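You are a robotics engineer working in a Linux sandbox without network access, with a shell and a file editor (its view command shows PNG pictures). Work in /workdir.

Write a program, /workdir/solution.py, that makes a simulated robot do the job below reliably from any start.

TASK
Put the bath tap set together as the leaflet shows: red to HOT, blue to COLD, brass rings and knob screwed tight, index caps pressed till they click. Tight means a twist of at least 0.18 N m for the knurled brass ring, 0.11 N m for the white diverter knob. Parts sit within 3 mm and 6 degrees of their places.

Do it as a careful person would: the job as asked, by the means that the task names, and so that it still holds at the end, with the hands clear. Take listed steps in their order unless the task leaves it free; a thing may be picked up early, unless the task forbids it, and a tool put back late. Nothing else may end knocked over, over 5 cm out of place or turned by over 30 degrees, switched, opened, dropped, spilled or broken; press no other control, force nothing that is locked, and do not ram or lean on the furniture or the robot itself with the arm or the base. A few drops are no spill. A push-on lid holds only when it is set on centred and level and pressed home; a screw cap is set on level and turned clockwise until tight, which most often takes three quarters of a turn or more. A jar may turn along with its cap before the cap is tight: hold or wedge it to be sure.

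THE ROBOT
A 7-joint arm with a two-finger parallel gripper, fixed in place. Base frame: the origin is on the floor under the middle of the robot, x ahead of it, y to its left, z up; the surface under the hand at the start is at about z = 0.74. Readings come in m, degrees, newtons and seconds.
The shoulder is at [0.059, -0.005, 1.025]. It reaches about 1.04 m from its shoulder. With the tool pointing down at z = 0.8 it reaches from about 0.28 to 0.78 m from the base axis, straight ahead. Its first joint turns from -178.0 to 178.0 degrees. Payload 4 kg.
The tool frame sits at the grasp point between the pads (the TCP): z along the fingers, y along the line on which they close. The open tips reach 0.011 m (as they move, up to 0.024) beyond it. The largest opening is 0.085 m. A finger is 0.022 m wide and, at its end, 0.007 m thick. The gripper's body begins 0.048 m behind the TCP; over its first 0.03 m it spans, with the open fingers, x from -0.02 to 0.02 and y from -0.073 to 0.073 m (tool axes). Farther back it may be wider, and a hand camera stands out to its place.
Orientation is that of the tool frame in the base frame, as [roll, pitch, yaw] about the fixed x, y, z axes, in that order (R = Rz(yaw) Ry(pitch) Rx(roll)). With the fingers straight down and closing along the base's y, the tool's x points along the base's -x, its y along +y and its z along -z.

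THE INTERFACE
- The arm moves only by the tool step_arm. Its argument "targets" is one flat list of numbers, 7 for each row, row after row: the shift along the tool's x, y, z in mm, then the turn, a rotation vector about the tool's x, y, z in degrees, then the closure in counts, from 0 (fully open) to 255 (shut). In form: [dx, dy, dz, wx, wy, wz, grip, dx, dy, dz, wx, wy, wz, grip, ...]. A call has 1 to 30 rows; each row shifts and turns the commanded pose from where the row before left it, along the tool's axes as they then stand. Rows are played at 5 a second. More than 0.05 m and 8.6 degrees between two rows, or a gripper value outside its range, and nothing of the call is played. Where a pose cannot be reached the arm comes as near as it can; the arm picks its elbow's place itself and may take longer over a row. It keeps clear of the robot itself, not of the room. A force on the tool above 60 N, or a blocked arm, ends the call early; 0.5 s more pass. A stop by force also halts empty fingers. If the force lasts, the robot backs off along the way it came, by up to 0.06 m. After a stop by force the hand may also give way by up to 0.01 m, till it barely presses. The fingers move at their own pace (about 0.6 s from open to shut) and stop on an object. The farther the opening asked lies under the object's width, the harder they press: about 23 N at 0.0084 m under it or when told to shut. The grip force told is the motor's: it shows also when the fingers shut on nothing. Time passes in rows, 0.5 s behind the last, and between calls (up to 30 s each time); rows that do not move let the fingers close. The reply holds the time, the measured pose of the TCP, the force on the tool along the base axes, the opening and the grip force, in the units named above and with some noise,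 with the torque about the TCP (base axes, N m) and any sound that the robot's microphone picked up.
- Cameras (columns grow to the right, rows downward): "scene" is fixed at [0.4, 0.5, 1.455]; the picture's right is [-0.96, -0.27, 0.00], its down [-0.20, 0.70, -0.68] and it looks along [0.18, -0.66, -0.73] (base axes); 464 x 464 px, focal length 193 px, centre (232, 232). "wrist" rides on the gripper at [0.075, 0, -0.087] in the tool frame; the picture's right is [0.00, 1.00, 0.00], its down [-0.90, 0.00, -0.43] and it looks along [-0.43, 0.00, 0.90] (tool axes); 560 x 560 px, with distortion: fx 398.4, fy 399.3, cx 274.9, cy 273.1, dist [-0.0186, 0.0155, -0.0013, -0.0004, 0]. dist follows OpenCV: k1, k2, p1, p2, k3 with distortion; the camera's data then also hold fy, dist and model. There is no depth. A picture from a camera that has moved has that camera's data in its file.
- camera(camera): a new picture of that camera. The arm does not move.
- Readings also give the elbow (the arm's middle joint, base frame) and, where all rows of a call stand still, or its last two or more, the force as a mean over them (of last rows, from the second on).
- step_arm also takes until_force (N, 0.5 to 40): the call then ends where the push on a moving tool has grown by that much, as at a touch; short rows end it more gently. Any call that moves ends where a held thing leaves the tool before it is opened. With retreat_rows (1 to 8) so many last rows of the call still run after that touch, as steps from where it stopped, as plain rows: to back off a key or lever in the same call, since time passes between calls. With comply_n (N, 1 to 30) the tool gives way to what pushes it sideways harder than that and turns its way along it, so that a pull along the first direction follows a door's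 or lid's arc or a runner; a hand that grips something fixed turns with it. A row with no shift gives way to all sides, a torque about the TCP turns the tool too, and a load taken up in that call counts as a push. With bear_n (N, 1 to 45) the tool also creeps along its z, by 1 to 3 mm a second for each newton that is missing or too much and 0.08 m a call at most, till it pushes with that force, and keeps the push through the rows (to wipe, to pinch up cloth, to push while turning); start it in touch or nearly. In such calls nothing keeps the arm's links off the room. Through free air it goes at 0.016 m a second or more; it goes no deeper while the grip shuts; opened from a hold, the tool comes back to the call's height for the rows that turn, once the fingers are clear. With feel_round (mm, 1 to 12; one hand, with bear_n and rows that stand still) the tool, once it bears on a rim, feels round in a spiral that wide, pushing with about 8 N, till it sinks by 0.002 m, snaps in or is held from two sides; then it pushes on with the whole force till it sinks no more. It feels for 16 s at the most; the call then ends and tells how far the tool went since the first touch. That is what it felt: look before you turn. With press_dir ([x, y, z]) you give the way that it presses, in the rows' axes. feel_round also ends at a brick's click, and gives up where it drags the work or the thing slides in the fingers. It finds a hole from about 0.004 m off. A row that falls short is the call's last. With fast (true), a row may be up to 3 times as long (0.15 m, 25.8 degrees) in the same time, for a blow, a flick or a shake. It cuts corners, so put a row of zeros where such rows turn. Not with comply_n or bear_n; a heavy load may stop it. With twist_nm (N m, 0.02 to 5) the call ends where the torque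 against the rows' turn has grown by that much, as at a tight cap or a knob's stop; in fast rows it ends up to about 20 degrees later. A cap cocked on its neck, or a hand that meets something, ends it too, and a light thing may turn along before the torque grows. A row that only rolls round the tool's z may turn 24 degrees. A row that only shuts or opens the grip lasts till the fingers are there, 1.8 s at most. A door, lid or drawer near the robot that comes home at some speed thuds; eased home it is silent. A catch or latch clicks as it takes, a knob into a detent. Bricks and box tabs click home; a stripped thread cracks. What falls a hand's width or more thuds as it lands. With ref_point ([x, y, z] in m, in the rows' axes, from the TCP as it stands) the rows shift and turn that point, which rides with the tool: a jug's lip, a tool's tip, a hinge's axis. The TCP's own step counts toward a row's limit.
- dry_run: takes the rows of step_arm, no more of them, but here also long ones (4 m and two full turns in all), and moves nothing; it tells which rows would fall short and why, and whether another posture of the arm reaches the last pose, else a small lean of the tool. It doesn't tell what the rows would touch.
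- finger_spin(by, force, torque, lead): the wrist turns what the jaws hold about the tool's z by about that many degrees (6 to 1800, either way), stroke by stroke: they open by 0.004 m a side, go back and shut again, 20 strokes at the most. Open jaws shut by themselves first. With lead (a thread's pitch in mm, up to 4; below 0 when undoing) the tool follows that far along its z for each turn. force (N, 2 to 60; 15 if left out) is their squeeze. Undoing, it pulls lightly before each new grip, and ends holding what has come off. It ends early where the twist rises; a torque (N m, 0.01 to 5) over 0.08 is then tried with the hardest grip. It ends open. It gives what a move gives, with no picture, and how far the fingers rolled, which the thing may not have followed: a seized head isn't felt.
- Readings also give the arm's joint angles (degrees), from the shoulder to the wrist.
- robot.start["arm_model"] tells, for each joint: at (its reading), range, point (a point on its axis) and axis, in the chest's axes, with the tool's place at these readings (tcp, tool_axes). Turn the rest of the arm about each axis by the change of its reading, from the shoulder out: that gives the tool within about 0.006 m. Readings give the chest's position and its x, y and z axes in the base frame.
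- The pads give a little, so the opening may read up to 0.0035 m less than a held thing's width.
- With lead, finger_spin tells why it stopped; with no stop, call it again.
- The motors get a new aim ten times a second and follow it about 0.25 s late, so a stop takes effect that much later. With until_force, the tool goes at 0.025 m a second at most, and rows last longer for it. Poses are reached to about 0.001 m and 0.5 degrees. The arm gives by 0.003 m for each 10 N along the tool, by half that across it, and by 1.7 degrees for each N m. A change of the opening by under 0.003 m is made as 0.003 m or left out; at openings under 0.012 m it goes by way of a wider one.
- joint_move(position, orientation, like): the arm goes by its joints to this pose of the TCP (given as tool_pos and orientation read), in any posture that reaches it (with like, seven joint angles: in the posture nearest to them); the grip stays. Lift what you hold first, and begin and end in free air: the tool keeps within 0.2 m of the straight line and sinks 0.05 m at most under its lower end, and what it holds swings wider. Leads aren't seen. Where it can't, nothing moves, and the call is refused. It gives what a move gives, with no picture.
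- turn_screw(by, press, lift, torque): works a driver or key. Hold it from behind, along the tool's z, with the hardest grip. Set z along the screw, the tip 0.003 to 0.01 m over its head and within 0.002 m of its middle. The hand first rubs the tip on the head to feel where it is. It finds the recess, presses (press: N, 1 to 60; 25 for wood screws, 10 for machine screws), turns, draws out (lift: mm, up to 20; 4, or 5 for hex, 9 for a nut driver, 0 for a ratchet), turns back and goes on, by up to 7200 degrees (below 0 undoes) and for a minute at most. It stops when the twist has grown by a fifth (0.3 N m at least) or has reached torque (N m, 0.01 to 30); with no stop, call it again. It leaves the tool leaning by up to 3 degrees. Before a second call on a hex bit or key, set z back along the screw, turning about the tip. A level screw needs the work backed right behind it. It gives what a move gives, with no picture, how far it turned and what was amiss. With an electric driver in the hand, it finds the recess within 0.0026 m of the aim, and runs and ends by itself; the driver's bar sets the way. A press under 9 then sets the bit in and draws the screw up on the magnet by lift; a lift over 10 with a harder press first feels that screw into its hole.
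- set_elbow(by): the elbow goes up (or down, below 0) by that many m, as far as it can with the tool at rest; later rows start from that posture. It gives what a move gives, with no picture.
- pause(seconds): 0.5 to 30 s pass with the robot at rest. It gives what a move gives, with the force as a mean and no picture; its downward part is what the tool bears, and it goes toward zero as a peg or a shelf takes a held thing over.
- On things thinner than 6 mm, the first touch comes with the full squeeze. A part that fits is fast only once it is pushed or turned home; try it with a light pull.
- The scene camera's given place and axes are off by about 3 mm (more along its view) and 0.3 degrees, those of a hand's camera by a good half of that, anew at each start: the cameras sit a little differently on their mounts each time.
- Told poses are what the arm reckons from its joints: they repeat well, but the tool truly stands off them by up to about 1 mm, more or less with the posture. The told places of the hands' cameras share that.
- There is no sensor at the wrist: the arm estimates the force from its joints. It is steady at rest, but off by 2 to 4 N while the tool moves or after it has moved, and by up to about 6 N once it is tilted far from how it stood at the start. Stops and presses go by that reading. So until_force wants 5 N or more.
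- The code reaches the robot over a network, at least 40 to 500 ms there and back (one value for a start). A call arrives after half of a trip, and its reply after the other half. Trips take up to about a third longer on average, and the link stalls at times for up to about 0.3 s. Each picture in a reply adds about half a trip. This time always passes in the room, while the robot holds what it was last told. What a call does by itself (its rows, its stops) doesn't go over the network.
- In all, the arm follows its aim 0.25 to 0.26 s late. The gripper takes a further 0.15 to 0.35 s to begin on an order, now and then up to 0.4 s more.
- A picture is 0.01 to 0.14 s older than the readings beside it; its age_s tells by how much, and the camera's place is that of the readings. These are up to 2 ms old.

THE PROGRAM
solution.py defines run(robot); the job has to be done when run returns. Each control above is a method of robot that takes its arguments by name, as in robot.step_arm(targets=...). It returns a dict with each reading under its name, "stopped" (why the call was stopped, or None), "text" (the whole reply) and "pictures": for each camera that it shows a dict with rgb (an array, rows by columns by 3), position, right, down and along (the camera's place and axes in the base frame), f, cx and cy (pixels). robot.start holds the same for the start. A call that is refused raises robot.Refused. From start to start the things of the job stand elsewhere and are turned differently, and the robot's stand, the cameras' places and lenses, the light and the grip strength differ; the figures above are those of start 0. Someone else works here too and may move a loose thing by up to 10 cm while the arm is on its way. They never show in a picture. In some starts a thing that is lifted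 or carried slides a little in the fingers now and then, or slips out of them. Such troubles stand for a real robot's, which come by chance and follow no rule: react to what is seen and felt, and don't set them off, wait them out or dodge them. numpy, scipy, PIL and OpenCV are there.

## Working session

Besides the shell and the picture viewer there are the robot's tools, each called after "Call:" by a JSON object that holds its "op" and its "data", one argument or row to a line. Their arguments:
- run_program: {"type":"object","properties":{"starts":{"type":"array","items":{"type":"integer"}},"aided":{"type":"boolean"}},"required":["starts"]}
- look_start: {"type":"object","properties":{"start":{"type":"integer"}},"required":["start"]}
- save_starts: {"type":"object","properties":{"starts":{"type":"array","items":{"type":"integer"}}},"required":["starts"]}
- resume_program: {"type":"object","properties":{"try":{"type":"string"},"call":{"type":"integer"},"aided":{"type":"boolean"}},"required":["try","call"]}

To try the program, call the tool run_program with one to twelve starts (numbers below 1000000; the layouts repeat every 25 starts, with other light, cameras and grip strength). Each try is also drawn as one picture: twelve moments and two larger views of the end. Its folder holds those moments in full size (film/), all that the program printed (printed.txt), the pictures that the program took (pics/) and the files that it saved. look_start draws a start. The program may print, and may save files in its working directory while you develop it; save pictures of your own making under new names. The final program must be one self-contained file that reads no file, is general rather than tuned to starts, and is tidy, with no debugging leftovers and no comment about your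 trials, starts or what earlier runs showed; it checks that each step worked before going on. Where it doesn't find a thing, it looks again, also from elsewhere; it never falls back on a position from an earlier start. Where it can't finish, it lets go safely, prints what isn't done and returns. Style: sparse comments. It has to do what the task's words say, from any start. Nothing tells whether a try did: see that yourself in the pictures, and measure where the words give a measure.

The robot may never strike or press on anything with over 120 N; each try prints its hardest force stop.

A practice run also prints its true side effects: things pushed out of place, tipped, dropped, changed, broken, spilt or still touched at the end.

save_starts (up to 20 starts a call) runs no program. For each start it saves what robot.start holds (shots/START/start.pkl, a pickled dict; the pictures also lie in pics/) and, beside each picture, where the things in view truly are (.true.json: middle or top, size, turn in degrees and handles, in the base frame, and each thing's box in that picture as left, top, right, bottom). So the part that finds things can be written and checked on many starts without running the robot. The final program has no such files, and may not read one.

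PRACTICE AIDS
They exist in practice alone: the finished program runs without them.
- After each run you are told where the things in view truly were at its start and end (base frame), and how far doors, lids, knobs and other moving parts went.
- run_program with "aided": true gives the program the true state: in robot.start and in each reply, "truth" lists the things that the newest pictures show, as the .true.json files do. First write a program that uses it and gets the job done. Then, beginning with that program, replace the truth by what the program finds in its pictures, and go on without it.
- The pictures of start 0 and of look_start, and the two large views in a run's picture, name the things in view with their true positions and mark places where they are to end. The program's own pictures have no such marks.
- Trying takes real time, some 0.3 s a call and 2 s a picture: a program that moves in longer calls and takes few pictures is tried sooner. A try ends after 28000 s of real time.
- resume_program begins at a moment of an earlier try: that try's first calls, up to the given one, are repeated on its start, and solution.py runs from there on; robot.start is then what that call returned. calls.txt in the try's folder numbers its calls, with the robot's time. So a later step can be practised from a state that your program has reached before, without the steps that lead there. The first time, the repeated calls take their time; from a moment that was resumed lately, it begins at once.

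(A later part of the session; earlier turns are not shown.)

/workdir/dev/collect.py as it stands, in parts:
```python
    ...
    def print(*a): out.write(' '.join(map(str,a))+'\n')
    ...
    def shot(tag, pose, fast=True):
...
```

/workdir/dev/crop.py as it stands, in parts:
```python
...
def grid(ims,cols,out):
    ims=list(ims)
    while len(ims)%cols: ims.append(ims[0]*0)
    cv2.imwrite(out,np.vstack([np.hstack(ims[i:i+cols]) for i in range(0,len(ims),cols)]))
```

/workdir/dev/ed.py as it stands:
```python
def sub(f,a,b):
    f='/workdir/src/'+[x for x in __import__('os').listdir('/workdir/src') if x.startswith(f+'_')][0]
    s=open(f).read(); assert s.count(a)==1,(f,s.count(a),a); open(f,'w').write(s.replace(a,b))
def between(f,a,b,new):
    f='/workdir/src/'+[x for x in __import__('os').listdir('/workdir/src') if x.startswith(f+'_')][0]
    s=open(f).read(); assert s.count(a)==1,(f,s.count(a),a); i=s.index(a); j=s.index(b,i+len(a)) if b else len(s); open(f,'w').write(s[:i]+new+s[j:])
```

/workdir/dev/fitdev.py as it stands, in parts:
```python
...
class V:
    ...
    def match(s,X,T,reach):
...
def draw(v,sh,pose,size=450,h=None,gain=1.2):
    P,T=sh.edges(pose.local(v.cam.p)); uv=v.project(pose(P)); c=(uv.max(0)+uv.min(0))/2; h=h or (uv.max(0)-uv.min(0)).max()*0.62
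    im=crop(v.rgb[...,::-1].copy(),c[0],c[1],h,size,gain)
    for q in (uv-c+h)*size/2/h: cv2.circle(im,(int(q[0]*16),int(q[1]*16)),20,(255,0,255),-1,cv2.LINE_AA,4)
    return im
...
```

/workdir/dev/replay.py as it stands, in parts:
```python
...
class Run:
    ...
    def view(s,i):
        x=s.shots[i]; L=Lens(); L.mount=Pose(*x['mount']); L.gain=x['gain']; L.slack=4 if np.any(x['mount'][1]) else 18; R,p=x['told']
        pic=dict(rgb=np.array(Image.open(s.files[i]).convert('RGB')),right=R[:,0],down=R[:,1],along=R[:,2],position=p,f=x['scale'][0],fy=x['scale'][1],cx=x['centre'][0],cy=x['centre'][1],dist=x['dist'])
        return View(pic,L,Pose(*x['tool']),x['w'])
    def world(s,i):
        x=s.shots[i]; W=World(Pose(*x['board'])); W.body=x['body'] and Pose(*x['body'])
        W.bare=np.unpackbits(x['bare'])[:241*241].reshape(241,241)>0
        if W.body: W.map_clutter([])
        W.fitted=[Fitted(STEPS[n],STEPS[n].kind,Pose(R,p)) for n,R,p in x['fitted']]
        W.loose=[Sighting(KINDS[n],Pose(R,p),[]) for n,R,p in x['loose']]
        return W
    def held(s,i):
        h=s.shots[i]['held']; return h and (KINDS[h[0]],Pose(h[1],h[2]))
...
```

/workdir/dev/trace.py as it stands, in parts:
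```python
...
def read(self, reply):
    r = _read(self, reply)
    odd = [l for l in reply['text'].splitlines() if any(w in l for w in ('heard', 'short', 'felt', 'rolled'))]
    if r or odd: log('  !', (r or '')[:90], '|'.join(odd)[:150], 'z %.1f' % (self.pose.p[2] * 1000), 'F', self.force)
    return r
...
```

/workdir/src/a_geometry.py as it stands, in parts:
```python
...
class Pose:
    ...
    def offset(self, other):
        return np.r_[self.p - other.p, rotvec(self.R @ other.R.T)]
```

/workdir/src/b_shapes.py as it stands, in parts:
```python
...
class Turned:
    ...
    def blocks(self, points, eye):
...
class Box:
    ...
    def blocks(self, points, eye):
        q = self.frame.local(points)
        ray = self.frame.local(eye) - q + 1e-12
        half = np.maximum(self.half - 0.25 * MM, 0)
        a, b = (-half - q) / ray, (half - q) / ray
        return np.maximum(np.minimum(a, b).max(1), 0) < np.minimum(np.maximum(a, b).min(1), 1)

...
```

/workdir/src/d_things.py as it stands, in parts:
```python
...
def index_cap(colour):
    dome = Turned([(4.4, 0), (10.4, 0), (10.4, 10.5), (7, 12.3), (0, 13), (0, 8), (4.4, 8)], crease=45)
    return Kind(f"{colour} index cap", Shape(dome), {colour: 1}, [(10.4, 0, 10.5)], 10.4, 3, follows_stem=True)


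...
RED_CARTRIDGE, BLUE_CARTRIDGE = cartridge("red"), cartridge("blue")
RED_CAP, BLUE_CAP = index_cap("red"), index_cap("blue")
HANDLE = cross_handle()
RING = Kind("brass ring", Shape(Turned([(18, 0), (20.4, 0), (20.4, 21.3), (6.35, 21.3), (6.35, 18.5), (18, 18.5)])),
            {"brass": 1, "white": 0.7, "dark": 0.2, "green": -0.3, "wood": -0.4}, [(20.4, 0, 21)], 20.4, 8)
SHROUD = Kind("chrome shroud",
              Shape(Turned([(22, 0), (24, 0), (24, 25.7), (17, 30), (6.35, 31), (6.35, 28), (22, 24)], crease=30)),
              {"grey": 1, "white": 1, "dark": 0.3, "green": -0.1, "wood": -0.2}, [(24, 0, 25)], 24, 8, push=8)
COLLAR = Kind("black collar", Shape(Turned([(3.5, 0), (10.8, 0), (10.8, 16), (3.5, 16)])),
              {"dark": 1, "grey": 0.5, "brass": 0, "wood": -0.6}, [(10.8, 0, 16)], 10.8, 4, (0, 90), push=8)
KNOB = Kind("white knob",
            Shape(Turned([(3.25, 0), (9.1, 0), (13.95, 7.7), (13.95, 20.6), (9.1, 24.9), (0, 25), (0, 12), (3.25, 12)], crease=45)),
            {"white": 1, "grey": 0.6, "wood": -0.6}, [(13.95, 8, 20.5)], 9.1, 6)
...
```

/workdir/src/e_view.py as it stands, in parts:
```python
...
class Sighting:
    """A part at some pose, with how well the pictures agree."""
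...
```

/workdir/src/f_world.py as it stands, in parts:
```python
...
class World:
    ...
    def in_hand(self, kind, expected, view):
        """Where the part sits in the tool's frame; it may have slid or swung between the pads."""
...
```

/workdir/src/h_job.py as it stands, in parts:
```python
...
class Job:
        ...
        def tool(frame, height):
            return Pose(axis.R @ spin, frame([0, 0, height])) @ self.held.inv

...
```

Call:
{"op": "run_program", "data": {
  "starts": [1,2,3,4,5,7,8,9,11],
  "aided": true
}}

```text
start 1: the program ran to its end; ended at 1323 s after 597 calls; force stops 0; side effects: none; picture: runs/018_start1/film.png
truly, at the start (base frame, m): bath tap body middle [0.609, 0.246, 0.802], turned -79.0 degrees; red tap cartridge middle [0.652, 0.483, 0.788], turned 40.0 degrees; chrome shroud middle [0.556, 0.511, 0.765], turned -79.0 degrees; cross handle middle [0.558, 0.436, 0.762], turned -84.0 degrees; blue tap cartridge middle [0.739, 0.1, 0.788], turned -25.0 degrees; chrome shroud middle [0.694, -0.008, 0.765], turned 28.0 degrees; cross handle middle [0.645, 0.07, 0.762], turned -34.0 degrees; black diverter collar middle [0.462, 0.13, 0.748], turned -118.0 degrees; knurled brass ring middle [0.629, 0.542, 0.761], turned 78.0 degrees; red index cap middle [0.458, 0.399, 0.75], turned -84.0 degrees; knurled brass ring middle [0.78, -0.011, 0.761], turned 39.0 degrees; blue index cap middle [0.63, -0.011, 0.756], turned -123.0 degrees; white diverter knob middle [0.564, -0.075, 0.762], turned 53.0 degrees; green work board middle [0.619, 0.248, 0.745], turned -79.0 degrees
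truly, at the end (base frame, m): bath tap body middle [0.61, 0.247, 0.802], turned -79.0 degrees; chrome shroud middle [0.635, 0.329, 0.837], turned -95.0 degrees; cross handle middle [0.634, 0.328, 0.865], turned -79.0 degrees; chrome shroud middle [0.664, 0.181, 0.837], turned 40.0 degrees; cross handle middle [0.664, 0.181, 0.865], turned -169.0 degrees; black diverter collar middle [0.649, 0.255, 0.836], turned -112.0 degrees; red index cap middle [0.634, 0.328, 0.884], turned 59.0 degrees; blue index cap middle [0.664, 0.181, 0.884], turned -57.0 degrees; white diverter knob middle [0.649, 0.255, 0.856], turned 81.0 degrees; green work board middle [0.619, 0.249, 0.745], turned -79.0 degrees; tap leaflet middle [0.855, 0.318, 0.873], turned -80.0 degrees

start 2: the program ran to its end; ended at 1296 s after 530 calls; force stops 1, the hardest at 60 N; side effects: none; picture: runs/018_start2/film.png
truly, at the start (base frame, m): bath tap body middle [0.187, -0.44, 0.802], turned 82.0 degrees; red tap cartridge middle [0.369, -0.619, 0.788], turned 179.0 degrees; chrome shroud middle [0.503, -0.478, 0.765], turned 61.0 degrees; cross handle middle [0.371, -0.539, 0.762], turned -136.0 degrees; blue tap cartridge middle [0.265, -0.658, 0.788], turned 136.0 degrees; chrome shroud middle [-0.087, -0.679, 0.761], turned 3.0 degrees; cross handle middle [0.009, -0.589, 0.762], turned 47.0 degrees; black diverter collar middle [0.343, -0.432, 0.758], turned -48.0 degrees; knurled brass ring middle [0.493, -0.661, 0.761], turned -54.0 degrees; knurled brass ring middle [-0.105, -0.528, 0.761], turned 54.0 degrees; blue index cap middle [-0.1, -0.438, 0.756], turned 60.0 degrees; white diverter knob middle [0.023, -0.456, 0.762], turned 179.0 degrees; yellow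 pyjama top middle [0.656, -0.551, 0.772], its own corners (two of the hem, then the upper outer ends) [[0.576, -0.553, 0.741], [0.649, -0.547, 0.741], [0.702, -0.651, 0.741], [0.603, -0.472, 0.741]], the middle of its top edge [0.739, -0.576, 0.745], 20% lying open
truly, at the end (base frame, m): bath tap body middle [0.188, -0.44, 0.802], turned 82.0 degrees; chrome shroud middle [0.159, -0.361, 0.837], turned 31.0 degrees; cross handle middle [0.159, -0.359, 0.865], turned 172.0 degrees; chrome shroud middle [0.137, -0.508, 0.837], turned 47.0 degrees; cross handle middle [0.137, -0.509, 0.865], turned 81.0 degrees; black diverter collar middle [0.148, -0.435, 0.836], turned -68.0 degrees; red index cap middle [0.137, -0.508, 0.884], turned 12.0 degrees; blue index cap middle [-0.004, -0.496, 0.756], turned 8.0 degrees; white diverter knob middle [0.148, -0.434, 0.856], turned 135.0 degrees; green work board middle [0.191, -0.545, 0.745], turned 179.0 degrees; folded pyjama top middle [-0.272, -0.527, 0.771], turned 180.0 degrees; folded pyjama top middle [-0.268, -0.537, 0.75], turned 177.0 degrees; tap leaflet middle [0.257, -0.805, 0.873], turned 179.0 degrees
Stopped: the blue index cap (COLD) could not be put on. Not done: blue index cap (COLD).

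start 3: the program ran to its end; ended at 1293 s after 558 calls; force stops 0; side effects: none; picture: runs/018_start3/film.png
truly, at the start (base frame, m): bath tap body middle [0.563, 0.28, 0.802], turned -85.0 degrees; red tap cartridge middle [0.626, 0.467, 0.788], turned -85.0 degrees; chrome shroud middle [0.441, 0.553, 0.765], turned 1.0 degrees; cross handle middle [0.546, 0.459, 0.762], turned -40.0 degrees; blue tap cartridge middle [0.685, 0.103, 0.788], turned -162.0 degrees; chrome shroud middle [0.669, 0.02, 0.765], turned 94.0 degrees; cross handle middle [0.579, 0.101, 0.762], turned -40.0 degrees; black diverter collar middle [0.436, 0.302, 0.748], turned -52.0 degrees; knurled brass ring middle [0.618, 0.519, 0.761], turned -1.0 degrees; red index cap middle [0.416, 0.49, 0.75], turned -89.0 degrees; knurled brass ring middle [0.487, 0.076, 0.761], turned -59.0 degrees; blue index cap middle [0.511, 0.024, 0.756], turned -85.0 degrees; white diverter knob middle [0.406, -0.007, 0.754], turned 78.0 degrees; green work board middle [0.573, 0.281, 0.745], turned -85.0 degrees
truly, at the end (base frame, m): bath tap body middle [0.563, 0.28, 0.802], turned -85.0 degrees; chrome shroud middle [0.595, 0.359, 0.837], turned -20.0 degrees; cross handle middle [0.596, 0.359, 0.865], turned -85.0 degrees; chrome shroud middle [0.611, 0.21, 0.837], turned 113.0 degrees; cross handle middle [0.609, 0.209, 0.865], turned 6.0 degrees; black diverter collar middle [0.603, 0.285, 0.836], turned -33.0 degrees; red index cap middle [0.596, 0.359, 0.884], turned 9.0 degrees; blue index cap middle [0.61, 0.209, 0.884], turned 172.0 degrees; white diverter knob middle [0.603, 0.284, 0.856], turned 25.0 degrees; green work board middle [0.573, 0.281, 0.745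], turned -85.0 degrees; tap leaflet middle [0.838, 0.197, 0.873], turned -91.0 degrees

start 4: the program ran to its end; ended at 1081 s after 434 calls; force stops 0; side effects: none; picture: runs/018_start4/film.png
truly, at the start (base frame, m): bath tap body middle [0.607, 0.242, 0.802], turned -16.0 degrees; red tap cartridge middle [0.716, 0.458, 0.788], turned -61.0 degrees; chrome shroud middle [0.61, 0.529, 0.765], turned 83.0 degrees; cross handle middle [0.63, 0.418, 0.762], turned -46.0 degrees; blue tap cartridge middle [0.741, 0.022, 0.788], turned -145.0 degrees; chrome shroud middle [0.655, -0.029, 0.765], turned -172.0 degrees; cross handle middle [0.621, 0.058, 0.762], turned -46.0 degrees; black diverter collar middle [0.555, 0.41, 0.758], turned -91.0 degrees; knurled brass ring middle [0.754, 0.517, 0.761], turned 72.0 degrees; red index cap middle [0.511, 0.473, 0.751], turned -14.0 degrees; knurled brass ring middle [0.757, -0.072, 0.758], turned -164.0 degrees; white diverter knob middle [0.547, 0.07, 0.762], turned -91.0 degrees
truly, at the end (base frame, m): bath tap body middle [0.607, 0.242, 0.802], turned -16.0 degrees; chrome shroud middle [0.546, 0.3, 0.837], turned 72.0 degrees; cross handle middle [0.546, 0.301, 0.865], turned -16.0 degrees; chrome shroud middle [0.691, 0.261, 0.837], turned -145.0 degrees; cross handle middle [0.691, 0.26, 0.865], turned -106.0 degrees; black diverter collar middle [0.619, 0.281, 0.836], turned -105.0 degrees; red index cap middle [0.546, 0.301, 0.884], turned -103.0 degrees; blue index cap middle [0.69, 0.26, 0.884], turned -138.0 degrees; white diverter knob middle [0.618, 0.28, 0.856], turned -77.0 degrees; green work board middle [0.636, 0.238, 0.745], turned -91.0 degrees
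Stopped: the cross handle (HOT) no longer shows on its stem. Not done: cross handle (HOT).

start 5: the program ran to its end; ended at 1354 s after 510 calls; force stops 0; side effects: none; picture: runs/018_start5/film.png
truly, at the start (base frame, m): bath tap body middle [0.394, -0.504, 0.802], turned -124.0 degrees; red tap cartridge middle [0.594, -0.434, 0.788], turned -33.0 degrees; chrome shroud middle [0.477, -0.185, 0.763], turned 142.0 degrees; cross handle middle [0.518, -0.332, 0.762], turned 56.0 degrees; blue tap cartridge middle [0.355, -0.725, 0.788], turned 119.0 degrees; chrome shroud middle [0.233, -0.734, 0.765], turned -20.0 degrees; cross handle middle [0.292, -0.652, 0.762], turned -79.0 degrees; black diverter collar middle [0.337, -0.323, 0.748], turned 174.0 degrees; knurled brass ring middle [0.566, -0.27, 0.761], turned -80.0 degrees; red index cap middle [0.669, -0.33, 0.756], turned 117.0 degrees; knurled brass ring middle [0.35, -0.796, 0.761], turned -137.0 degrees; blue index cap middle [0.137, -0.693, 0.756], turned -151.0 degrees; white diverter knob middle [0.236, -0.602, 0.762], turned -124.0 degrees; green work board middle [0.402, -0.509, 0.745], turned -124.0 degrees
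truly, at the end (base frame, m): bath tap body middle [0.394, -0.504, 0.802], turned -124.0 degrees; chrome shroud middle [0.469, -0.465, 0.837], turned 113.0 degrees; cross handle middle [0.47, -0.465, 0.865], turned 56.0 degrees; chrome shroud middle [0.385, -0.588, 0.837], turned -7.0 degrees; cross handle middle [0.385, -0.589, 0.865], turned -30.0 degrees; red index cap middle [0.47, -0.465, 0.884], turned 157.0 degrees; blue index cap middle [0.489, -0.633, 0.746], turned 121.0 degrees; white diverter knob middle [0.427, -0.527, 0.856], turned -108.0 degrees; yellow pyjama top middle [0.656, -0.122, 0.772], its own corners (two of the hem, then the upper outer ends) [[0.615, -0.19, 0.741], [0.648, -0.125, 0.741], [0.765, -0.137, 0.741], [0.561, -0.124, 0.741]], the middle of its top edge [0.721, -0.065, 0.745], 20% lying open
Stopped: no blue index cap was found. Not done: blue index cap (COLD).

start 7: the program ran to its end; ended at 1464 s after 631 calls; force stops 0; side effects: none; picture: runs/018_start7/film.png
truly, at the start (base frame, m): bath tap body middle [0.624, 0.208, 0.802], turned -96.0 degrees; red tap cartridge middle [0.732, 0.401, 0.788], turned 49.0 degrees; chrome shroud middle [0.631, 0.524, 0.765], turned 60.0 degrees; cross handle middle [0.642, 0.387, 0.762], turned -51.0 degrees; blue tap cartridge middle [0.716, 0.04, 0.788], turned 24.0 degrees; chrome shroud middle [0.596, -0.061, 0.765], turned -96.0 degrees; cross handle middle [0.612, 0.014, 0.762], turned -89.0 degrees; knurled brass ring middle [0.795, 0.502, 0.757], turned -98.0 degrees; red index cap middle [0.528, 0.448, 0.751], turned -82.0 degrees; knurled brass ring middle [0.479, -0.06, 0.759], turned -85.0 degrees; white diverter knob middle [0.44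, 0.029, 0.752], turned -81.0 degrees
truly, at the end (base frame, m): bath tap body middle [0.623, 0.208, 0.802], turned -96.0 degrees; chrome shroud middle [0.671, 0.279, 0.837], turned 42.0 degrees; cross handle middle [0.67, 0.279, 0.865], turned -96.0 degrees; chrome shroud middle [0.655, 0.129, 0.837], turned -76.0 degrees; cross handle middle [0.655, 0.129, 0.865], turned -95.0 degrees; red index cap middle [0.671, 0.279, 0.884], turned 17.0 degrees; blue index cap middle [0.656, 0.13, 0.884], turned 99.0 degrees; white diverter knob middle [0.663, 0.204, 0.856], turned 21.0 degrees; green work board middle [0.634, 0.207, 0.745], turned -96.0 degrees; tap leaflet middle [0.911, 0.245, 0.873], turned -99.0 degrees
Stopped: the cross handle (HOT) no longer shows on its stem. Not done: cross handle (HOT).

start 8: the program ran to its end; ended at 1448 s after 542 calls; force stops 0; side effects: none; picture: runs/018_start8/film.png
truly, at the start (base frame, m): bath tap body middle [0.575, 0.292, 0.802], turned -78.0 degrees; red tap cartridge middle [0.652, 0.513, 0.788], turned 31.0 degrees; chrome shroud middle [0.65, 0.632, 0.761], turned 100.0 degrees; cross handle middle [0.538, 0.468, 0.762], turned -33.0 degrees; blue tap cartridge middle [0.735, 0.109, 0.788], turned -146.0 degrees; chrome shroud middle [0.63, 0.027, 0.765], turned -78.0 degrees; cross handle middle [0.612, 0.116, 0.762], turned -33.0 degrees; black diverter collar middle [0.42, 0.416, 0.748], turned 17.0 degrees; knurled brass ring middle [0.578, 0.586, 0.761], turned 72.0 degrees; red index cap middle [0.508, 0.561, 0.756], turned -26.0 degrees; knurled brass ring middle [0.508, 0.092, 0.761], turned -165.0 degrees; blue index cap middle [0.57, -0.031, 0.756], turned -124.0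 degrees; white diverter knob middle [0.545, 0.024, 0.762], turned -6.0 degrees; folded pyjama top middle [0.675, -0.162, 0.771], turned -77.0 degrees; folded pyjama top middle [0.684, -0.156, 0.75], turned -80.0 degrees
truly, at the end (base frame, m): bath tap body middle [0.575, 0.292, 0.802], turned -78.0 degrees; chrome shroud middle [0.599, 0.374, 0.837], turned 10.0 degrees; cross handle middle [0.599, 0.374, 0.865], turned -78.0 degrees; blue tap cartridge middle [0.63, 0.227, 0.846], turned -138.0 degrees; chrome shroud middle [0.629, 0.227, 0.837], turned -59.0 degrees; cross handle middle [0.63, 0.227, 0.865], turned 11.0 degrees; black diverter collar middle [0.614, 0.301, 0.836], turned 26.0 degrees; red index cap middle [0.599, 0.374, 0.884], turned -27.0 degrees; blue index cap middle [0.567, 0.093, 0.756], turned -19.0 degrees; white diverter knob middle [0.614, 0.301, 0.856], turned 15.0 degrees; green work board middle [0.585, 0.294, 0.745], turned -78.0 degrees; folded pyjama top middle [0.675, -0.162, 0.771], turned -77.0 degrees; folded pyjama top middle [0.684, -0.156, 0.75], turned -80.0 degrees; tap leaflet middle [0.85, 0.369, 0.873], turned -82.0 degrees
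Stopped: the blue index cap (COLD) could not be put on. Not done: blue index cap (COLD).

start 9: the program ran to its end; ended at 1109 s after 420 calls; force stops 0; side effects: none; picture: runs/018_start9/film.png
truly, at the start (base frame, m): bath tap body middle [0.557, 0.08, 0.802], turned -179.0 degrees; red tap cartridge middle [0.724, -0.042, 0.788], turned -138.0 degrees; chrome shroud middle [0.757, 0.349, 0.765], turned 153.0 degrees; cross handle middle [0.7, 0.269, 0.762], turned 135.0 degrees; blue tap cartridge middle [0.757, 0.055, 0.788], turned -67.0 degrees; chrome shroud middle [0.607, -0.218, 0.765], turned 129.0 degrees; cross handle middle [0.619, -0.121, 0.762], turned -58.0 degrees; black diverter collar middle [0.625, 0.237, 0.758], turned -103.0 degrees; knurled brass ring middle [0.834, 0.312, 0.761], turned 135.0 degrees; red index cap middle [0.631, 0.376, 0.756], turned -145.0 degrees; knurled brass ring middle [0.691, -0.193, 0.761], turned 73.0 degrees; blue index cap middle [0.535, -0.143, 0.756], turned -99.0 degrees; white diverter knob middle [0.522, -0.097, 0.762], turned -114.0 degrees; green work board middle [0.67, 0.052, 0.745], turned -103.0 degrees
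truly, at the end (base frame, m): 
Stopped: the hand can't get at the cross handle (COLD). Not done: cross handle (COLD), red index cap (HOT), blue index cap (COLD).

start 11: the program ran to its end; ended at 1232 s after 523 calls; force stops 0; side effects: none; picture: runs/018_start11/film.png
truly, at the start (base frame, m): bath tap body middle [0.285, -0.524, 0.802], turned -150.0 degrees; red tap cartridge middle [0.5, -0.544, 0.788], turned 106.0 degrees; chrome shroud middle [0.611, -0.498, 0.762], turned -122.0 degrees; cross handle middle [0.475, -0.431, 0.762], turned -126.0 degrees; blue tap cartridge middle [0.183, -0.726, 0.788], turned -147.0 degrees; chrome shroud middle [0.039, -0.684, 0.765], turned -114.0 degrees; cross handle middle [0.137, -0.64, 0.762], turned -62.0 degrees; black diverter collar middle [0.323, -0.344, 0.748], turned -158.0 degrees; knurled brass ring middle [0.523, -0.293, 0.761], turned -28.0 degrees; red index cap middle [0.604, -0.396, 0.75], turned 121.0 degrees; knurled brass ring middle [0.097, -0.736, 0.761], turned 10.0 degrees; blue index cap middle [0.061, -0.597, 0.756], turned -56.0 degrees; white diverter knob middle [0.1, -0.545, 0.762], turned -150.0 degrees; yellow pyjama top middle [0.685, -0.291, 0.772], its own corners (two of the hem, then the upper outer ends) [[0.619, -0.335, 0.741], [0.677, -0.291, 0.741], [0.777, -0.351, 0.741], [0.599, -0.252, 0.741]], the middle of its top edge [0.768, -0.268, 0.745], 20% lying open
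truly, at the end (base frame, m): bath tap body middle [0.285, -0.525, 0.802], turned -150.0 degrees; red tap cartridge middle [0.37, -0.521, 0.846], turned 99.0 degrees; chrome shroud middle [0.37, -0.522, 0.837], turned -89.0 degrees; cross handle middle [0.37, -0.522, 0.865], turned -150.0 degrees; chrome shroud middle [0.24, -0.597, 0.837], turned -95.0 degrees; cross handle middle [0.24, -0.597, 0.865], turned -60.0 degrees; black diverter collar middle [0.305, -0.559, 0.836], turned -173.0 degrees; red index cap middle [0.418, -0.375, 0.756], turned -135.0 degrees; blue index cap middle [0.061, -0.597, 0.756], turned -56.0 degrees; white diverter knob middle [0.305, -0.559, 0.856], turned 160.0 degrees; green work board middle [0.29, -0.533, 0.745], turned -150.0 degrees; yellow pyjama top middle [0.685, -0.291, 0.772], its own corners (two of the hem, then the upper outer ends) [[0.619, -0.335, 0.741], [0.677, -0.291, 0.741], [0.777, -0.351, 0.741], [0.599, -0.252, 0.741]], the middle of its top edge [0.768, -0.268, 0.745], 20% lying open
Stopped: the red index cap (HOT) could not be put on. Not done: red index cap (HOT), blue index cap (COLD).
```

```bash
cd /workdir; cat > dev/odd.py <<'EOF'
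"""odd.py run-prefix [starts]: prints the fit_part blocks that were not plain"""
import sys,glob,re
full='-v' in sys.argv; args=[a for a in sys.argv[1:] if a!='-v']
for d in sorted(glob.glob('/workdir/runs/%s_start*'%args[0]),key=lambda d:int(d.split('start')[-1])):
    n=d.split('start')[-1]
    if args[1:] and n not in args[1:]: continue
    L=open(d+'/out.txt').read().splitlines(); blocks=[[]]
    for l in L:
        if re.match(r'\s*[\d.]+ >',l): blocks.append([])
        blocks[-1].append(l)
    print('==',n,L[-1].strip(),'|',open(d+'/printed.txt').read().strip()[:60])
    for b in blocks:
        t='\n'.join(b); ev=[]
        for l in b:
            for key,tag in (('>search','search'),('>lay_aside','aside'),('>reseat','reseat'),('>unscrew','unscrew'),('left the tool','DROP'),('grasp False','graspX'),('lower False','lowerX'),('check None','checkX'),('still_shows False','moved'),('in_hand None','handX'),('screw False','screwX'),('press False','pressX'),('track_body False','trackX'),('>find_body','findbody'),('calibrate False','calX'),('above 60','FORCE'),('over 60','FORCE'),('blocked','BLOCKED'),('crack','CRACK'),('thud','thud'),('Traceback','EXC'),('travel False','travelX'),('>nudge','nudge'),('  >put_down','put')):
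                if key in l: ev.append(tag)
        if ev or t.count(' locate ')>1: print('  ',b[0].strip().replace('>fit_part ','')[:34],'loc',t.count(' locate '),' '.join(ev).replace('aside put','aside')[:230])
EOF
python3 dev/odd.py 018
```

```text
== 1 1323.2 end cpu 94 | 
   894.1 cross handle (COLD) loc 4 DROP thud travelX checkX put put
   1041.9 red index cap (HOT) loc 6 put put aside aside aside
   1213.0 blue index cap (COLD) loc 3 aside aside
== 2 1295.5 end cpu 84 | Stopped: the blue index cap (COLD) could not be put on. Not 
   643.2 white knob loc 2 aside
   1053.1 blue index cap (COLD) loc 8 aside aside aside aside aside aside aside aside
== 3 1293.3 end cpu 90 | 
   619.2 white knob loc 2 put
   920.6 cross handle (COLD) loc 2 DROP thud travelX checkX
   993.0 red index cap (HOT) loc 4 put put put
   1113.1 blue index cap (COLD) loc 6 moved graspX put put put put
== 4 1080.5 end cpu 59 | Stopped: the cross handle (HOT) no longer shows on its stem.
   122.6 brass ring (HOT) loc 2 put
   941.0 red index cap (HOT) loc 2 aside
   1067.6 >square_handles loc 0 checkX
== 5 1354.3 end cpu 111 | Stopped: no blue index cap was found. Not done: blue index c
   335.0 brass ring (COLD) loc 2 put
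   550.9 chrome shroud (HOT) loc 2 moved graspX
   954.1 cross handle (HOT) loc 3 DROP travelX DROP
   1116.5 red index cap (HOT) loc 2 aside
   1214.2 blue index cap (COLD) loc 1 DROP thud travelX checkX search travelX
== 7 1464.2 end cpu 96 | Stopped: the cross handle (HOT) no longer shows on its stem.
   35.5 red cartridge (HOT) loc 2 lowerX lowerX lowerX lowerX aside DROP travelX
   285.7 brass ring (HOT) loc 4 put DROP travelX DROP travelX
   873.5 white knob loc 3 put put
   1246.1 red index cap (HOT) loc 2 DROP travelX
   1309.0 blue index cap (COLD) loc 5 put put put put
   1451.6 >square_handles loc 0 checkX
== 8 1447.8 end cpu 76 | Stopped: the blue index cap (COLD) could not be put on. Not 
   570.9 chrome shroud (HOT) loc 2 put
   1009.7 cross handle (HOT) loc 2 DROP travelX
   1182.8 blue index cap (COLD) loc 8 aside aside aside aside aside aside aside aside
== 9 1108.5 end cpu 82 | Stopped: the hand can't get at the cross handle (COLD). Not 
   319.2 brass ring (COLD) loc 2 put
   665.9 white knob loc 4 aside aside aside
   1024.8 cross handle (COLD) loc 2 checkX search
== 11 1231.8 end cpu 94 | Stopped: the red index cap (HOT) could not be put on. Not do
   501.0 chrome shroud (HOT) loc 2 put
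   657.9 white knob loc 2 aside
   985.5 red index cap (HOT) loc 9 put aside aside aside aside aside aside aside aside
```

```bash
cd /workdir && for s in 1 2 4 5 8 9 11; do echo == $s; grep -B1 '>lay_aside' runs/018_start$s/out.txt | grep in_hand | sed 's/in_hand.*change//' | cut -c1-130 | head -5; done
cat > v/a.py <<'EOF'
exec(open('/workdir/dev/replay.py').read())
ims=[]
for s in (1,2,4,5,8,9,11):
    r=Run('018_start%d'%s); n={}
    for i in range(len(r.shots)):
        h=r.held(i)
        if h and h[0] in (RED_CAP,BLUE_CAP,KNOB):
            n[h[0]]=n.get(h[0],0)+1
            if n[h[0]]>1: continue
            v=r.view(i); ims.append(draw(v,h[0].shape,v.tool@h[1],300,65,text='%d %.0f'%(s,r.shots[i]['t'])))
grid(ims,6,'v/a.png')
EOF
python3 v/a.py
```

```text
== 1
1111.1   [  1.9  -0.0  -6.9  -0.0 -29.1   0.0] TRUE d [-3.9 -2.4 -6.0] tilt 0 yaw 13.0
1136.5   [  2.0  -0.1  -7.3   0.0 -28.6  -0.0] TRUE d [-3.8 -2.5 -5.5] tilt 0 yaw 60.0
1163.6   [  2.7   0.0  -6.7   0.0 -29.1   0.0] TRUE d [-4.0 -2.1 -5.4] tilt 0 yaw 104.0
1230.7   [ 1.4  0.3 -1.3 -0.0  6.9  0.0] TRUE d [ 0.4 -0.0 -0.9] tilt 0 yaw -105.0
1255.2   [  2.3  -0.0  -7.1  -0.0 -28.7  -0.0] TRUE d [-4.8 -1.3 -6.0] tilt 0 yaw -116.0
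== 2
 665.7   [ -3.3   0.4  -5.1   0.0 -26.9   0.0] TRUE d [-0.0  2.0 -4.0] tilt 0 yaw -165.0
1072.2   [  2.5   0.3  -7.0   0.0 -28.0   0.0] TRUE d [-1.1  5.1 -5.5] tilt 0 yaw 96.0
1101.8   [  2.3   0.3  -7.0  -0.0 -27.9  -0.0] TRUE d [-1.7  4.3 -6.3] tilt 1 yaw 34.0
1133.5   [  2.0   0.2  -7.0  -0.0 -27.8  -0.0] TRUE d [-1.0  4.4 -5.6] tilt 1 yaw -26.0
1160.7   [  2.1   0.2  -6.8   0.0 -27.9  -0.0] TRUE d [-1.6  4.8 -5.5] tilt 0 yaw -87.0
== 4
 966.2   [  2.3  -0.1  -6.1   0.0 -28.8   0.0] TRUE d [-4.2 -2.6 -4.9] tilt 1 yaw -162.0
== 5
1136.5   [  2.0  -0.4  -6.3  -0.0 -28.5   0.0] TRUE d [-3.4  3.9 -5.8] tilt 0 yaw 97.0
== 8
1204.6   [  2.0  -0.1  -6.6  -0.0 -28.3  -0.0] TRUE d [-4.2 -1.6 -5.3] tilt 1 yaw -124.0
1238.1   [  2.0  -0.2  -6.3   0.0 -28.5   0.0] TRUE d [-4.0 -1.9 -4.7] tilt 0 yaw -64.0
1267.9   [  2.3  -0.0  -5.8  -0.0 -28.3   0.0] TRUE d [-4.6 -1.7 -4.9] tilt 0 yaw -4.0
1298.5   [  1.5   0.2  -6.2  -0.0 -28.9   0.0] TRUE d [-4.2 -1.5 -4.8] tilt 0 yaw 54.0
1329.5   [  1.8   0.3  -6.1  -0.0 -28.2  -0.0] TRUE d [-3.9 -1.9 -4.8] tilt 0 yaw -7.0
== 9
 689.2   [ -4.2   0.1  -5.1   0.0 -28.6  -0.0] TRUE d [-1.7  0.6 -2.9] tilt 1 yaw -98.0
 719.4   [ -3.8   0.2  -4.8   0.0 -28.4  -0.0] TRUE d [-2.1  0.3 -3.1] tilt 0 yaw -142.0
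 748.7   [ -4.1   0.1  -4.7  -0.0 -28.0   0.0] TRUE d [-1.9  0.4 -2.9] tilt 0 yaw 178.0
== 11
 679.7   [ -4.0   0.2  -3.9  -0.0 -28.6   0.0] TRUE d [-0.6  2.4 -3.2] tilt 0 yaw -131.0
1040.7   [  2.1   0.5  -6.1   0.0 -29.1  -0.0] TRUE d [-2.3  4.3 -5.0] tilt 0 yaw -29.0
1068.2   [  2.0   0.3  -6.1  -0.0 -28.9   0.0] TRUE d [-1.9  5.1 -5.2] tilt 0 yaw -90.0
1094.8   [  1.6   0.3  -5.6  -0.0 -29.2   0.0] TRUE d [-2.3  5.1 -4.7] tilt 0 yaw -150.0
1120.1   [  1.5   0.3  -6.0  -0.0 -29.4   0.0] TRUE d [-2.2  4.8 -5.2] tilt 0 yaw 150.0
```

View /workdir/v/a.png

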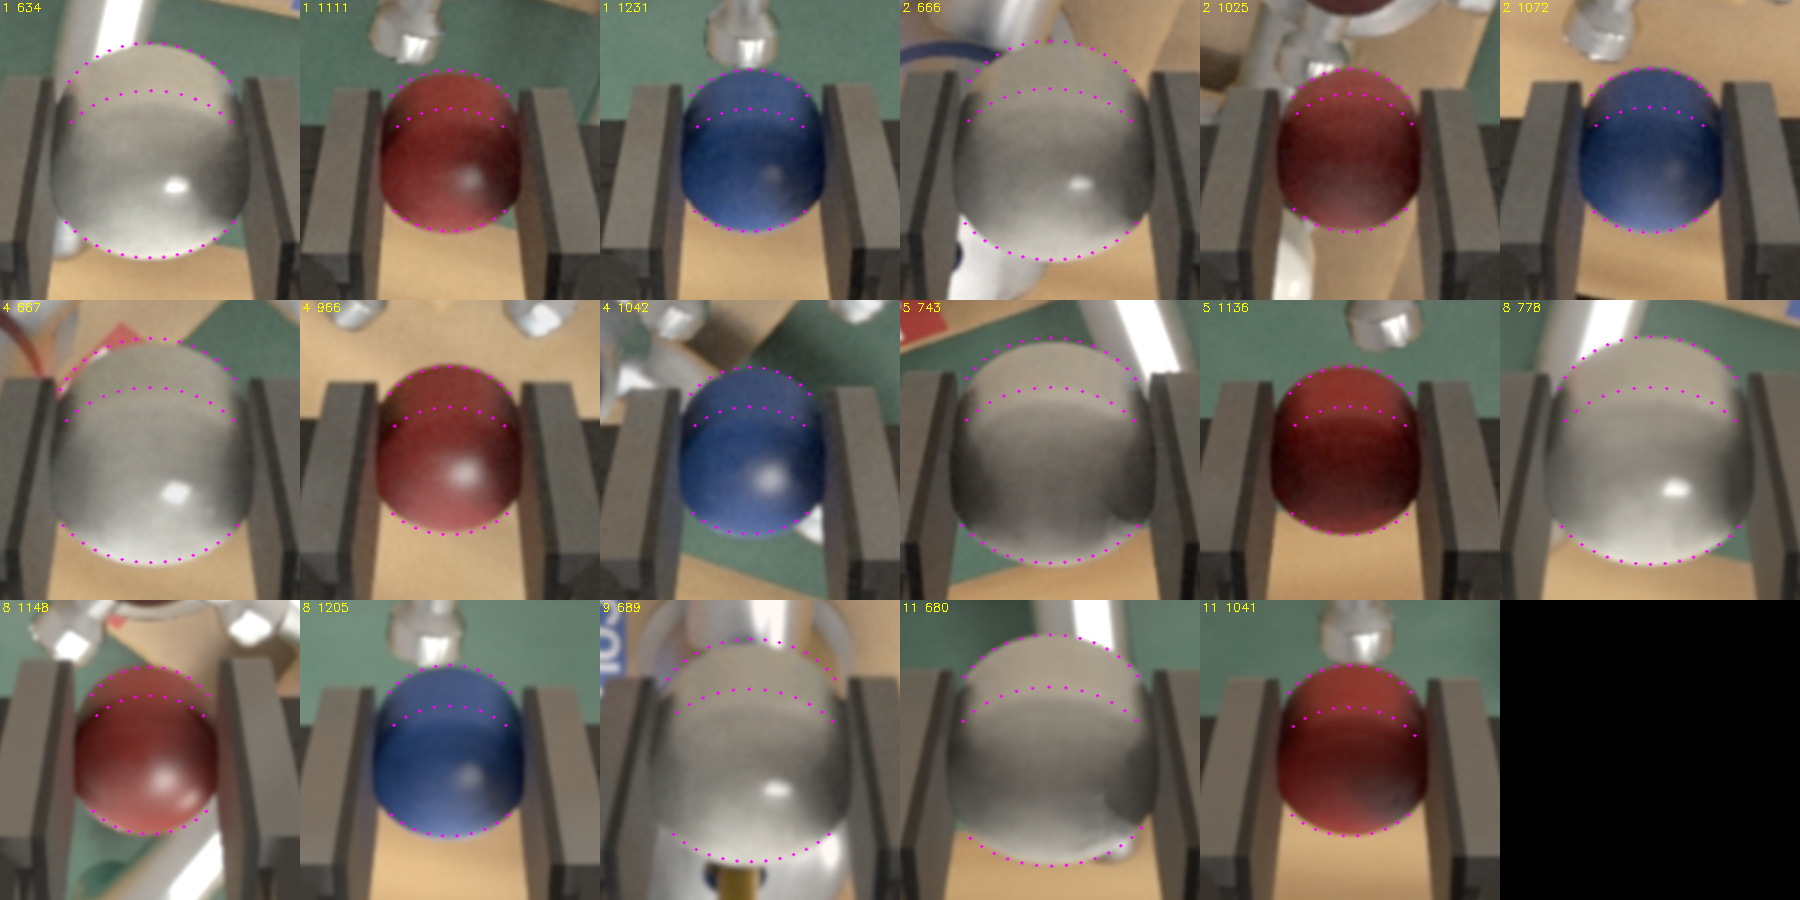

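```bash
cd /workdir && python3 - <<'EOF'
exec(open('dev/ed.py').read())
sub('d','(0, 8), (4.4, 8)], crease=45)','(0, 8), (4.4, 8)], crease=70)')
sub('d','(3.25, 12)], crease=45)','(3.25, 12)], crease=52)')
EOF
cat >> dev/replay.py <<'EOF'
KEYS = {RED_CARTRIDGE: 'red tap', BLUE_CARTRIDGE: 'blue tap', RING: 'ring', SHROUD: 'shroud', COLLAR: 'collar', KNOB: 'knob', HANDLE: 'handle', RED_CAP: 'red index', BLUE_CAP: 'blue index'}
def true_of(shot,kind,middle):
    ts=[t for t in shot.get('truth') or [] if KEYS[kind] in t['name']]
    return min(ts,key=lambda t:np.linalg.norm(middle-t['centre']),default=None)
def runs(prefix): return [Run(os.path.basename(d)) for d in sorted(glob.glob('/workdir/runs/%s_start*'%prefix),key=lambda d:int(d.split('start')[-1]))]
np.set_printoptions(precision=1,suppress=True,linewidth=200,floatmode='fixed')
EOF
cat > dev/t_hand.py <<'EOF'
exec(open('/workdir/dev/replay.py').read())
ims=[]; stat={}
for r in sum([runs(p) for p in sys.argv[1:]],[]):
    for i in range(len(r.shots)):
        h=r.held(i)
        if not h: continue
        v=r.view(i); W=r.world(i); kind,exp=h; got=W.in_hand(kind,exp,v); m=(v.tool@exp)(kind.shape.middle); t=true_of(r.shots[i],kind,m)
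        td=(np.array(t['centre'])-m)@v.tool.R*1000 if t else np.zeros(3); e0=Sighting(kind,v.tool@(got or exp),[v])
        ch=got.offset(exp)*([1e3]*3+[57]*3) if got else np.full(6,99.); md=(got(kind.shape.middle)-exp(kind.shape.middle))*1000 if got else ch[:3]
        stat.setdefault(kind.name,[]).append([e0.edge,*(md-td),ch[4]])
        if np.abs(td).max()>1.8 or np.abs(ch[:3]).max()>1.8 or abs(ch[4])>3.5 or (t and t['tilt']>3):
            print(r.dir[-8:],'%.0f'%r.shots[i]['t'],kind.name,'true',td,t and t['tilt'],'est',md,'%.0f'%ch[4],'e%.2f'%e0.edge)
            ims.append(draw(v,kind.shape,v.tool@(got or exp),300,text='%s %.0f'%(r.dir[-8:],r.shots[i]['t'])))
for k,a in stat.items(): a=np.array(a); print(k,len(a),'edge min %.2f med %.2f'%(a[:,0].min(),np.median(a[:,0])),'bias',np.median(a[:,1:],0),'sd',a[:,1:].std(0))
if ims: grid(ims[:24],6,'v/a.png')
EOF
python3 dev/t_hand.py 018
```

```text
8_start2 158 brass ring true [-0.3 -0.4  2.5] 0 est [-0.3  0.2  1.2] -1 e0.78
8_start2 1190 blue index cap true [-0.2  0.4 -2.1] 0 est [-0.9 -0.0 -1.3] -4 e1.00
8_start7 64 red cartridge true [-7.4  0.4 15.9] 1 est [ 0.5 -0.2  0.3] -0 e0.56
8_start7 119 red cartridge true [-5.7  0.2 10.8] 1 est [-0.4  0.1  0.2] -3 e0.64
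8_start7 144 red cartridge true [-6.0  0.1 10.5] 1 est [0.0 0.1 0.2] -0 e0.68
8_start7 170 red cartridge true [-6.1  0.3 10.0] 1 est [-0.1 -0.1  0.1] -1 e0.56
red cartridge 13 edge min 0.56 med 0.78 bias [-0.3 -0.1 -0.6 -0.3] sd [3.2 0.4 5.4 0.7]
blue cartridge 9 edge min 0.75 med 0.87 bias [-0.3  0.1 -0.1 -0.5] sd [0.5 0.6 0.4 0.3]
brass ring 18 edge min 0.76 med 0.82 bias [-0.5 -0.2  0.5 -0.5] sd [0.4 0.5 0.6 0.5]
chrome shroud 18 edge min 0.79 med 0.83 bias [ 0.8 -0.1 -1.4 -0.5] sd [0.5 0.5 0.4 0.4]
black collar 9 edge min 0.75 med 0.83 bias [-0.8  0.0  0.5  0.8] sd [0.4 0.4 0.4 0.6]
white knob 14 edge min 0.61 med 0.87 bias [-0.8  0.2  0.1 -0.2] sd [0.5 0.3 0.3 0.2]
cross handle 18 edge min 0.62 med 0.67 bias [-0.1  0.1 -0.2 -1.0] sd [0.4 0.5 0.4 0.5]
red index cap 20 edge min 0.87 med 0.97 bias [-0.5  0.3  0.4 -0.0] sd [0.5 0.4 0.4 0.1]
blue index cap 22 edge min 0.82 med 0.99 bias [-0.7 -0.2  0.6 -0.0] sd [0.3 0.3 0.3 0.9]
```

View /workdir/v/a.png

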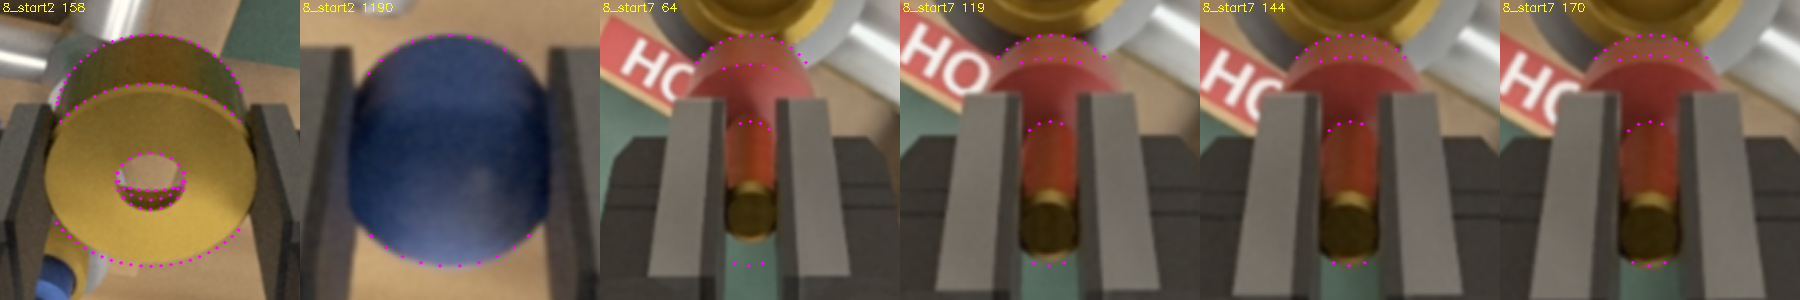

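```bash
cd /workdir && cat > dev/span.sh <<'EOF'
#!/bin/bash
awk -v a=$2 -v b=$3 '$1>=a && $1<=b' /workdir/runs/$1/out.txt | sed -e 's/; the commanded p[a-z ]*//' -e 's/stopped in row/row/' -e 's/the force on the tool changed by as much as was asked/TOUCH/' -e 's/it sank and bears again, or is held from two sides/SANK/' -e 's/ body \[.*//' -e 's/in_hand.*change/in_hand/' -e 's/  */ /g' -e 's/\[ /[/g' | cut -c1-170
EOF
chmod +x dev/span.sh; dev/span.sh 018_start7 35 400
```

```text
 35.5 find_body True [662.8 205.4 750.0] t0.0 y-95.6
 35.5 calibrate True 
 35.5 survey None mount [0.5 -0.9 0.2 0.1 -0.1 0.1]
 35.5 >fit_part red cartridge (HOT)
 51.3 locate red cartridge [731.4 401.1 788.0] tilt 0 c0.85 e0.87 TRUE d [0.6 -0.1 -0.0] tilt 0 yaw 49.0
 51.3 plan c1.1 pitch 20 tip 47.1 lean 20 tilt 0
 61.1 grasp True w 7.6 miss [-0.3 -0.4 -0.4]
 64.3 in_hand [0.4 -0.2 0.3 0.0 -0.1 -0.0] TRUE d [-1.6 -1.4 -17.4] tilt 1 yaw 40.0
 64.3 guide [670.6 278.7 750.0] t0.0 y-95.8 tip [0.0 -0.0]
 69.5 ! row 3: TOUCH915.3 F [-0.3 -0.4 1.3]
 78.8 ! row 4: SANK898.0 F [-2.2 -1.4 1.5]
 80.0 ! row 3: TOUCH898.0 F [-1.1 -3.4 1.6]
 98.2 ! row 3: TOUCH890.3 F [-1.0 -1.1 2.8]
 116.6 ! row 3: TOUCH890.3 F [-0.8 -0.8 1.2]
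 116.6 lower False foot [-2.4 2.5 70.5] rest 58.0 F [-0.8 -0.8 1.2]
 118.7 in_hand [-2.0 0.1 -0.5 0.0 -2.6 -0.0] TRUE d [-1.3 -0.7 -11.8] tilt 1 yaw 41.0
 118.7 guide [670.6 278.8 750.0] t0.0 y-95.7 tip [-0.0 0.0]
 123.0 ! row 9: TOUCH890.3 F [-1.0 -0.7 2.8]
 141.5 ! row 4: TOUCH889.8 F [-1.3 0.4 2.1]
 141.5 lower False foot [-1.2 0.5 70.0] rest 58.0 F [-1.3 0.4 2.1]
 143.6 in_hand [-0.3 0.1 0.0 0.0 -0.4 0.0] TRUE d [-1.5 -0.7 -11.9] tilt 1 yaw 41.0
 143.6 guide [670.4 278.7 750.0] t0.0 y-95.7 tip [0.0 0.0]
 149.9 ! row 9: TOUCH890.0 F [1.5 -0.5 1.4]
 168.6 ! row 4: TOUCH889.8 F [-0.8 -1.0 1.8]
 168.6 lower False foot [-0.8 1.1 69.9] rest 58.0 F [-0.8 -1.0 1.8]
 170.5 in_hand [-0.5 -0.1 -0.1 -0.0 -0.6 -0.0] TRUE d [-1.4 -1.0 -11.4] tilt 1 yaw 41.0
 170.5 guide [670.1 278.7 750.0] t0.0 y-95.7 tip [0.0 -0.0]
 176.7 ! row 9: TOUCH889.7 F [-0.3 0.2 1.6]
 195.2 ! row 4: TOUCH889.8 F [-0.8 -0.1 1.6]
 195.2 lower False foot [-0.3 0.5 69.9] rest 58.0 F [-0.8 -0.1 1.6]
 196.3 >lay_aside
 196.3 >put_down [540.1 35.9 751.0] t0.0 y49.3
 199.5 ! row 12: the held thing left the tool850.5 F [-1.4 -1.2 1.7]
 200.6 travel False miss [-0.3 -0.0 -0.4 0.1 -0.1 -0.3] j [-35.0 36.2 -36.7 112.7 3.0 22.8 53.0]
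 206.0 locate red cartridge [542.1 40.5 788.0] tilt 0 c0.74 e0.84 TRUE d [0.9 -0.5 -0.0] tilt 0 yaw 64.0
 206.0 plan c0.2 pitch 0 tip 46.5 lean 0 tilt 0
 215.8 grasp True w 8.0 miss [-0.1 0.3 0.0]
 219.3 in_hand [-0.9 0.1 -0.4 -0.0 -0.5 -0.0] TRUE d [1.3 0.5 -0.6] tilt 0 yaw 84.0
 219.3 guide [669.8 278.7 750.0] t0.0 y-95.6 tip [0.0 0.0]
 244.3 lower True foot [-0.2 0.7 58.5] rest 58.0 F [-3.3 -2.6 15.7]
 251.3 check [-75.5 -0.1 58.7] t0.3 y0.1 TRUE d [0.7 -0.3 -0.7] tilt 0 yaw 89.0
 251.3 >fit_part blue cartridge (COLD)
 257.4 locate blue cartridge [715.5 39.8 788.0] tilt 0 c0.64 e0.81 TRUE d [0.5 0.2 -0.0] tilt 0 yaw 24.0
 257.4 plan c0.2 pitch 0 tip 46.5 lean 0 tilt 0
 267.3 grasp True w 8.0 miss [-0.2 -0.0 -0.1]
 270.5 in_hand [-0.7 -0.2 -0.3 -0.0 -0.5 -0.0] TRUE d [1.4 -0.1 -0.3] tilt 0 yaw 32.0
 270.5 guide [655.1 129.7 750.0] t0.0 y-95.6 tip [0.0 -0.0]
 278.6 lower True foot [-0.1 0.0 58.3] rest 58.0 F [-5.0 -2.0 15.3]
 285.7 check [74.9 0.2 58.6] t0.2 y-0.2 TRUE d [0.7 0.1 -0.6] tilt 0 yaw 32.0
 285.7 >fit_part brass ring (HOT)
 290.8 locate brass ring [794.0 502.9 757.4] tilt 19 c0.95 e0.80 TRUE d [1.0 0.1 -0.4] tilt 20 yaw -98.0
 290.8 None
 290.8 plan c8.2 pitch 50 tip 9.2 lean 34 tilt 0
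 300.5 grasp True w 40.9 miss [-0.1 -0.3 -0.2]
 301.5 >put_down [575.1 379.1 751.0] t0.0 y-53.6
 317.4 locate brass ring [575.3 379.9 760.6] tilt 0 c0.90 e0.75 TRUE d [0.7 0.1 0.4] tilt 0 yaw 180.0
 317.4 plan c0.1 pitch 0 tip 7.0 lean 0 tilt 0
 326.1 grasp True w 40.9 miss [0.7 -0.5 0.1]
 328.5 ! row 4: the held thing left the tool880.5 F [0.0 -0.1 0.8]
 329.7 travel False miss [-39.6 69.8 -51.0 0.1 -0.0 7.2] j [22.0 55.2 -25.2 53.2 21.0 75.3 -10.8]
 338.5 locate brass ring [581.2 363.8 760.6] tilt 0 c0.89 e0.74 TRUE d [0.8 0.2 0.4] tilt 0 yaw 173.0
 338.5 plan c0.1 pitch 0 tip 7.0 lean 0 tilt 0
 346.1 grasp True w 40.1 miss [-0.8 -0.4 -0.6]
 348.3 ! row 4: the held thing left the tool884.7 F [0.1 -1.4 2.1]
 349.4 travel False miss [-36.4 62.1 -45.8 0.1 0.0 6.5] j [21.5 54.6 -24.7 53.4 20.5 75.6 -10.6]
 359.0 locate brass ring [589.0 358.5 760.6] tilt 0 c0.90 e0.74 TRUE d [1.0 -0.5 0.4] tilt 0 yaw 167.0
 359.0 plan c0.1 pitch 0 tip 7.0 lean 0 tilt 0
 367.2 grasp True w 40.1 miss [0.2 -0.3 0.2]
 370.5 in_hand [-0.4 -0.1 0.2 -0.0 -0.5 -0.0] TRUE d [1.0 -0.0 -0.1] tilt 0 yaw 158.0
 370.5 guide [670.2 279.4 750.0] t0.1 y-95.6 tip [-0.4 0.0]
 393.2 lower True foot [0.1 -0.3 80.8] rest 81.0 F [-2.5 -5.0 8.8]
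 399.9 check [-74.9 -0.0 80.9] t0.2 y-0.1 TRUE d [0.1 0.0 0.5] tilt 0 yaw 158.0
```

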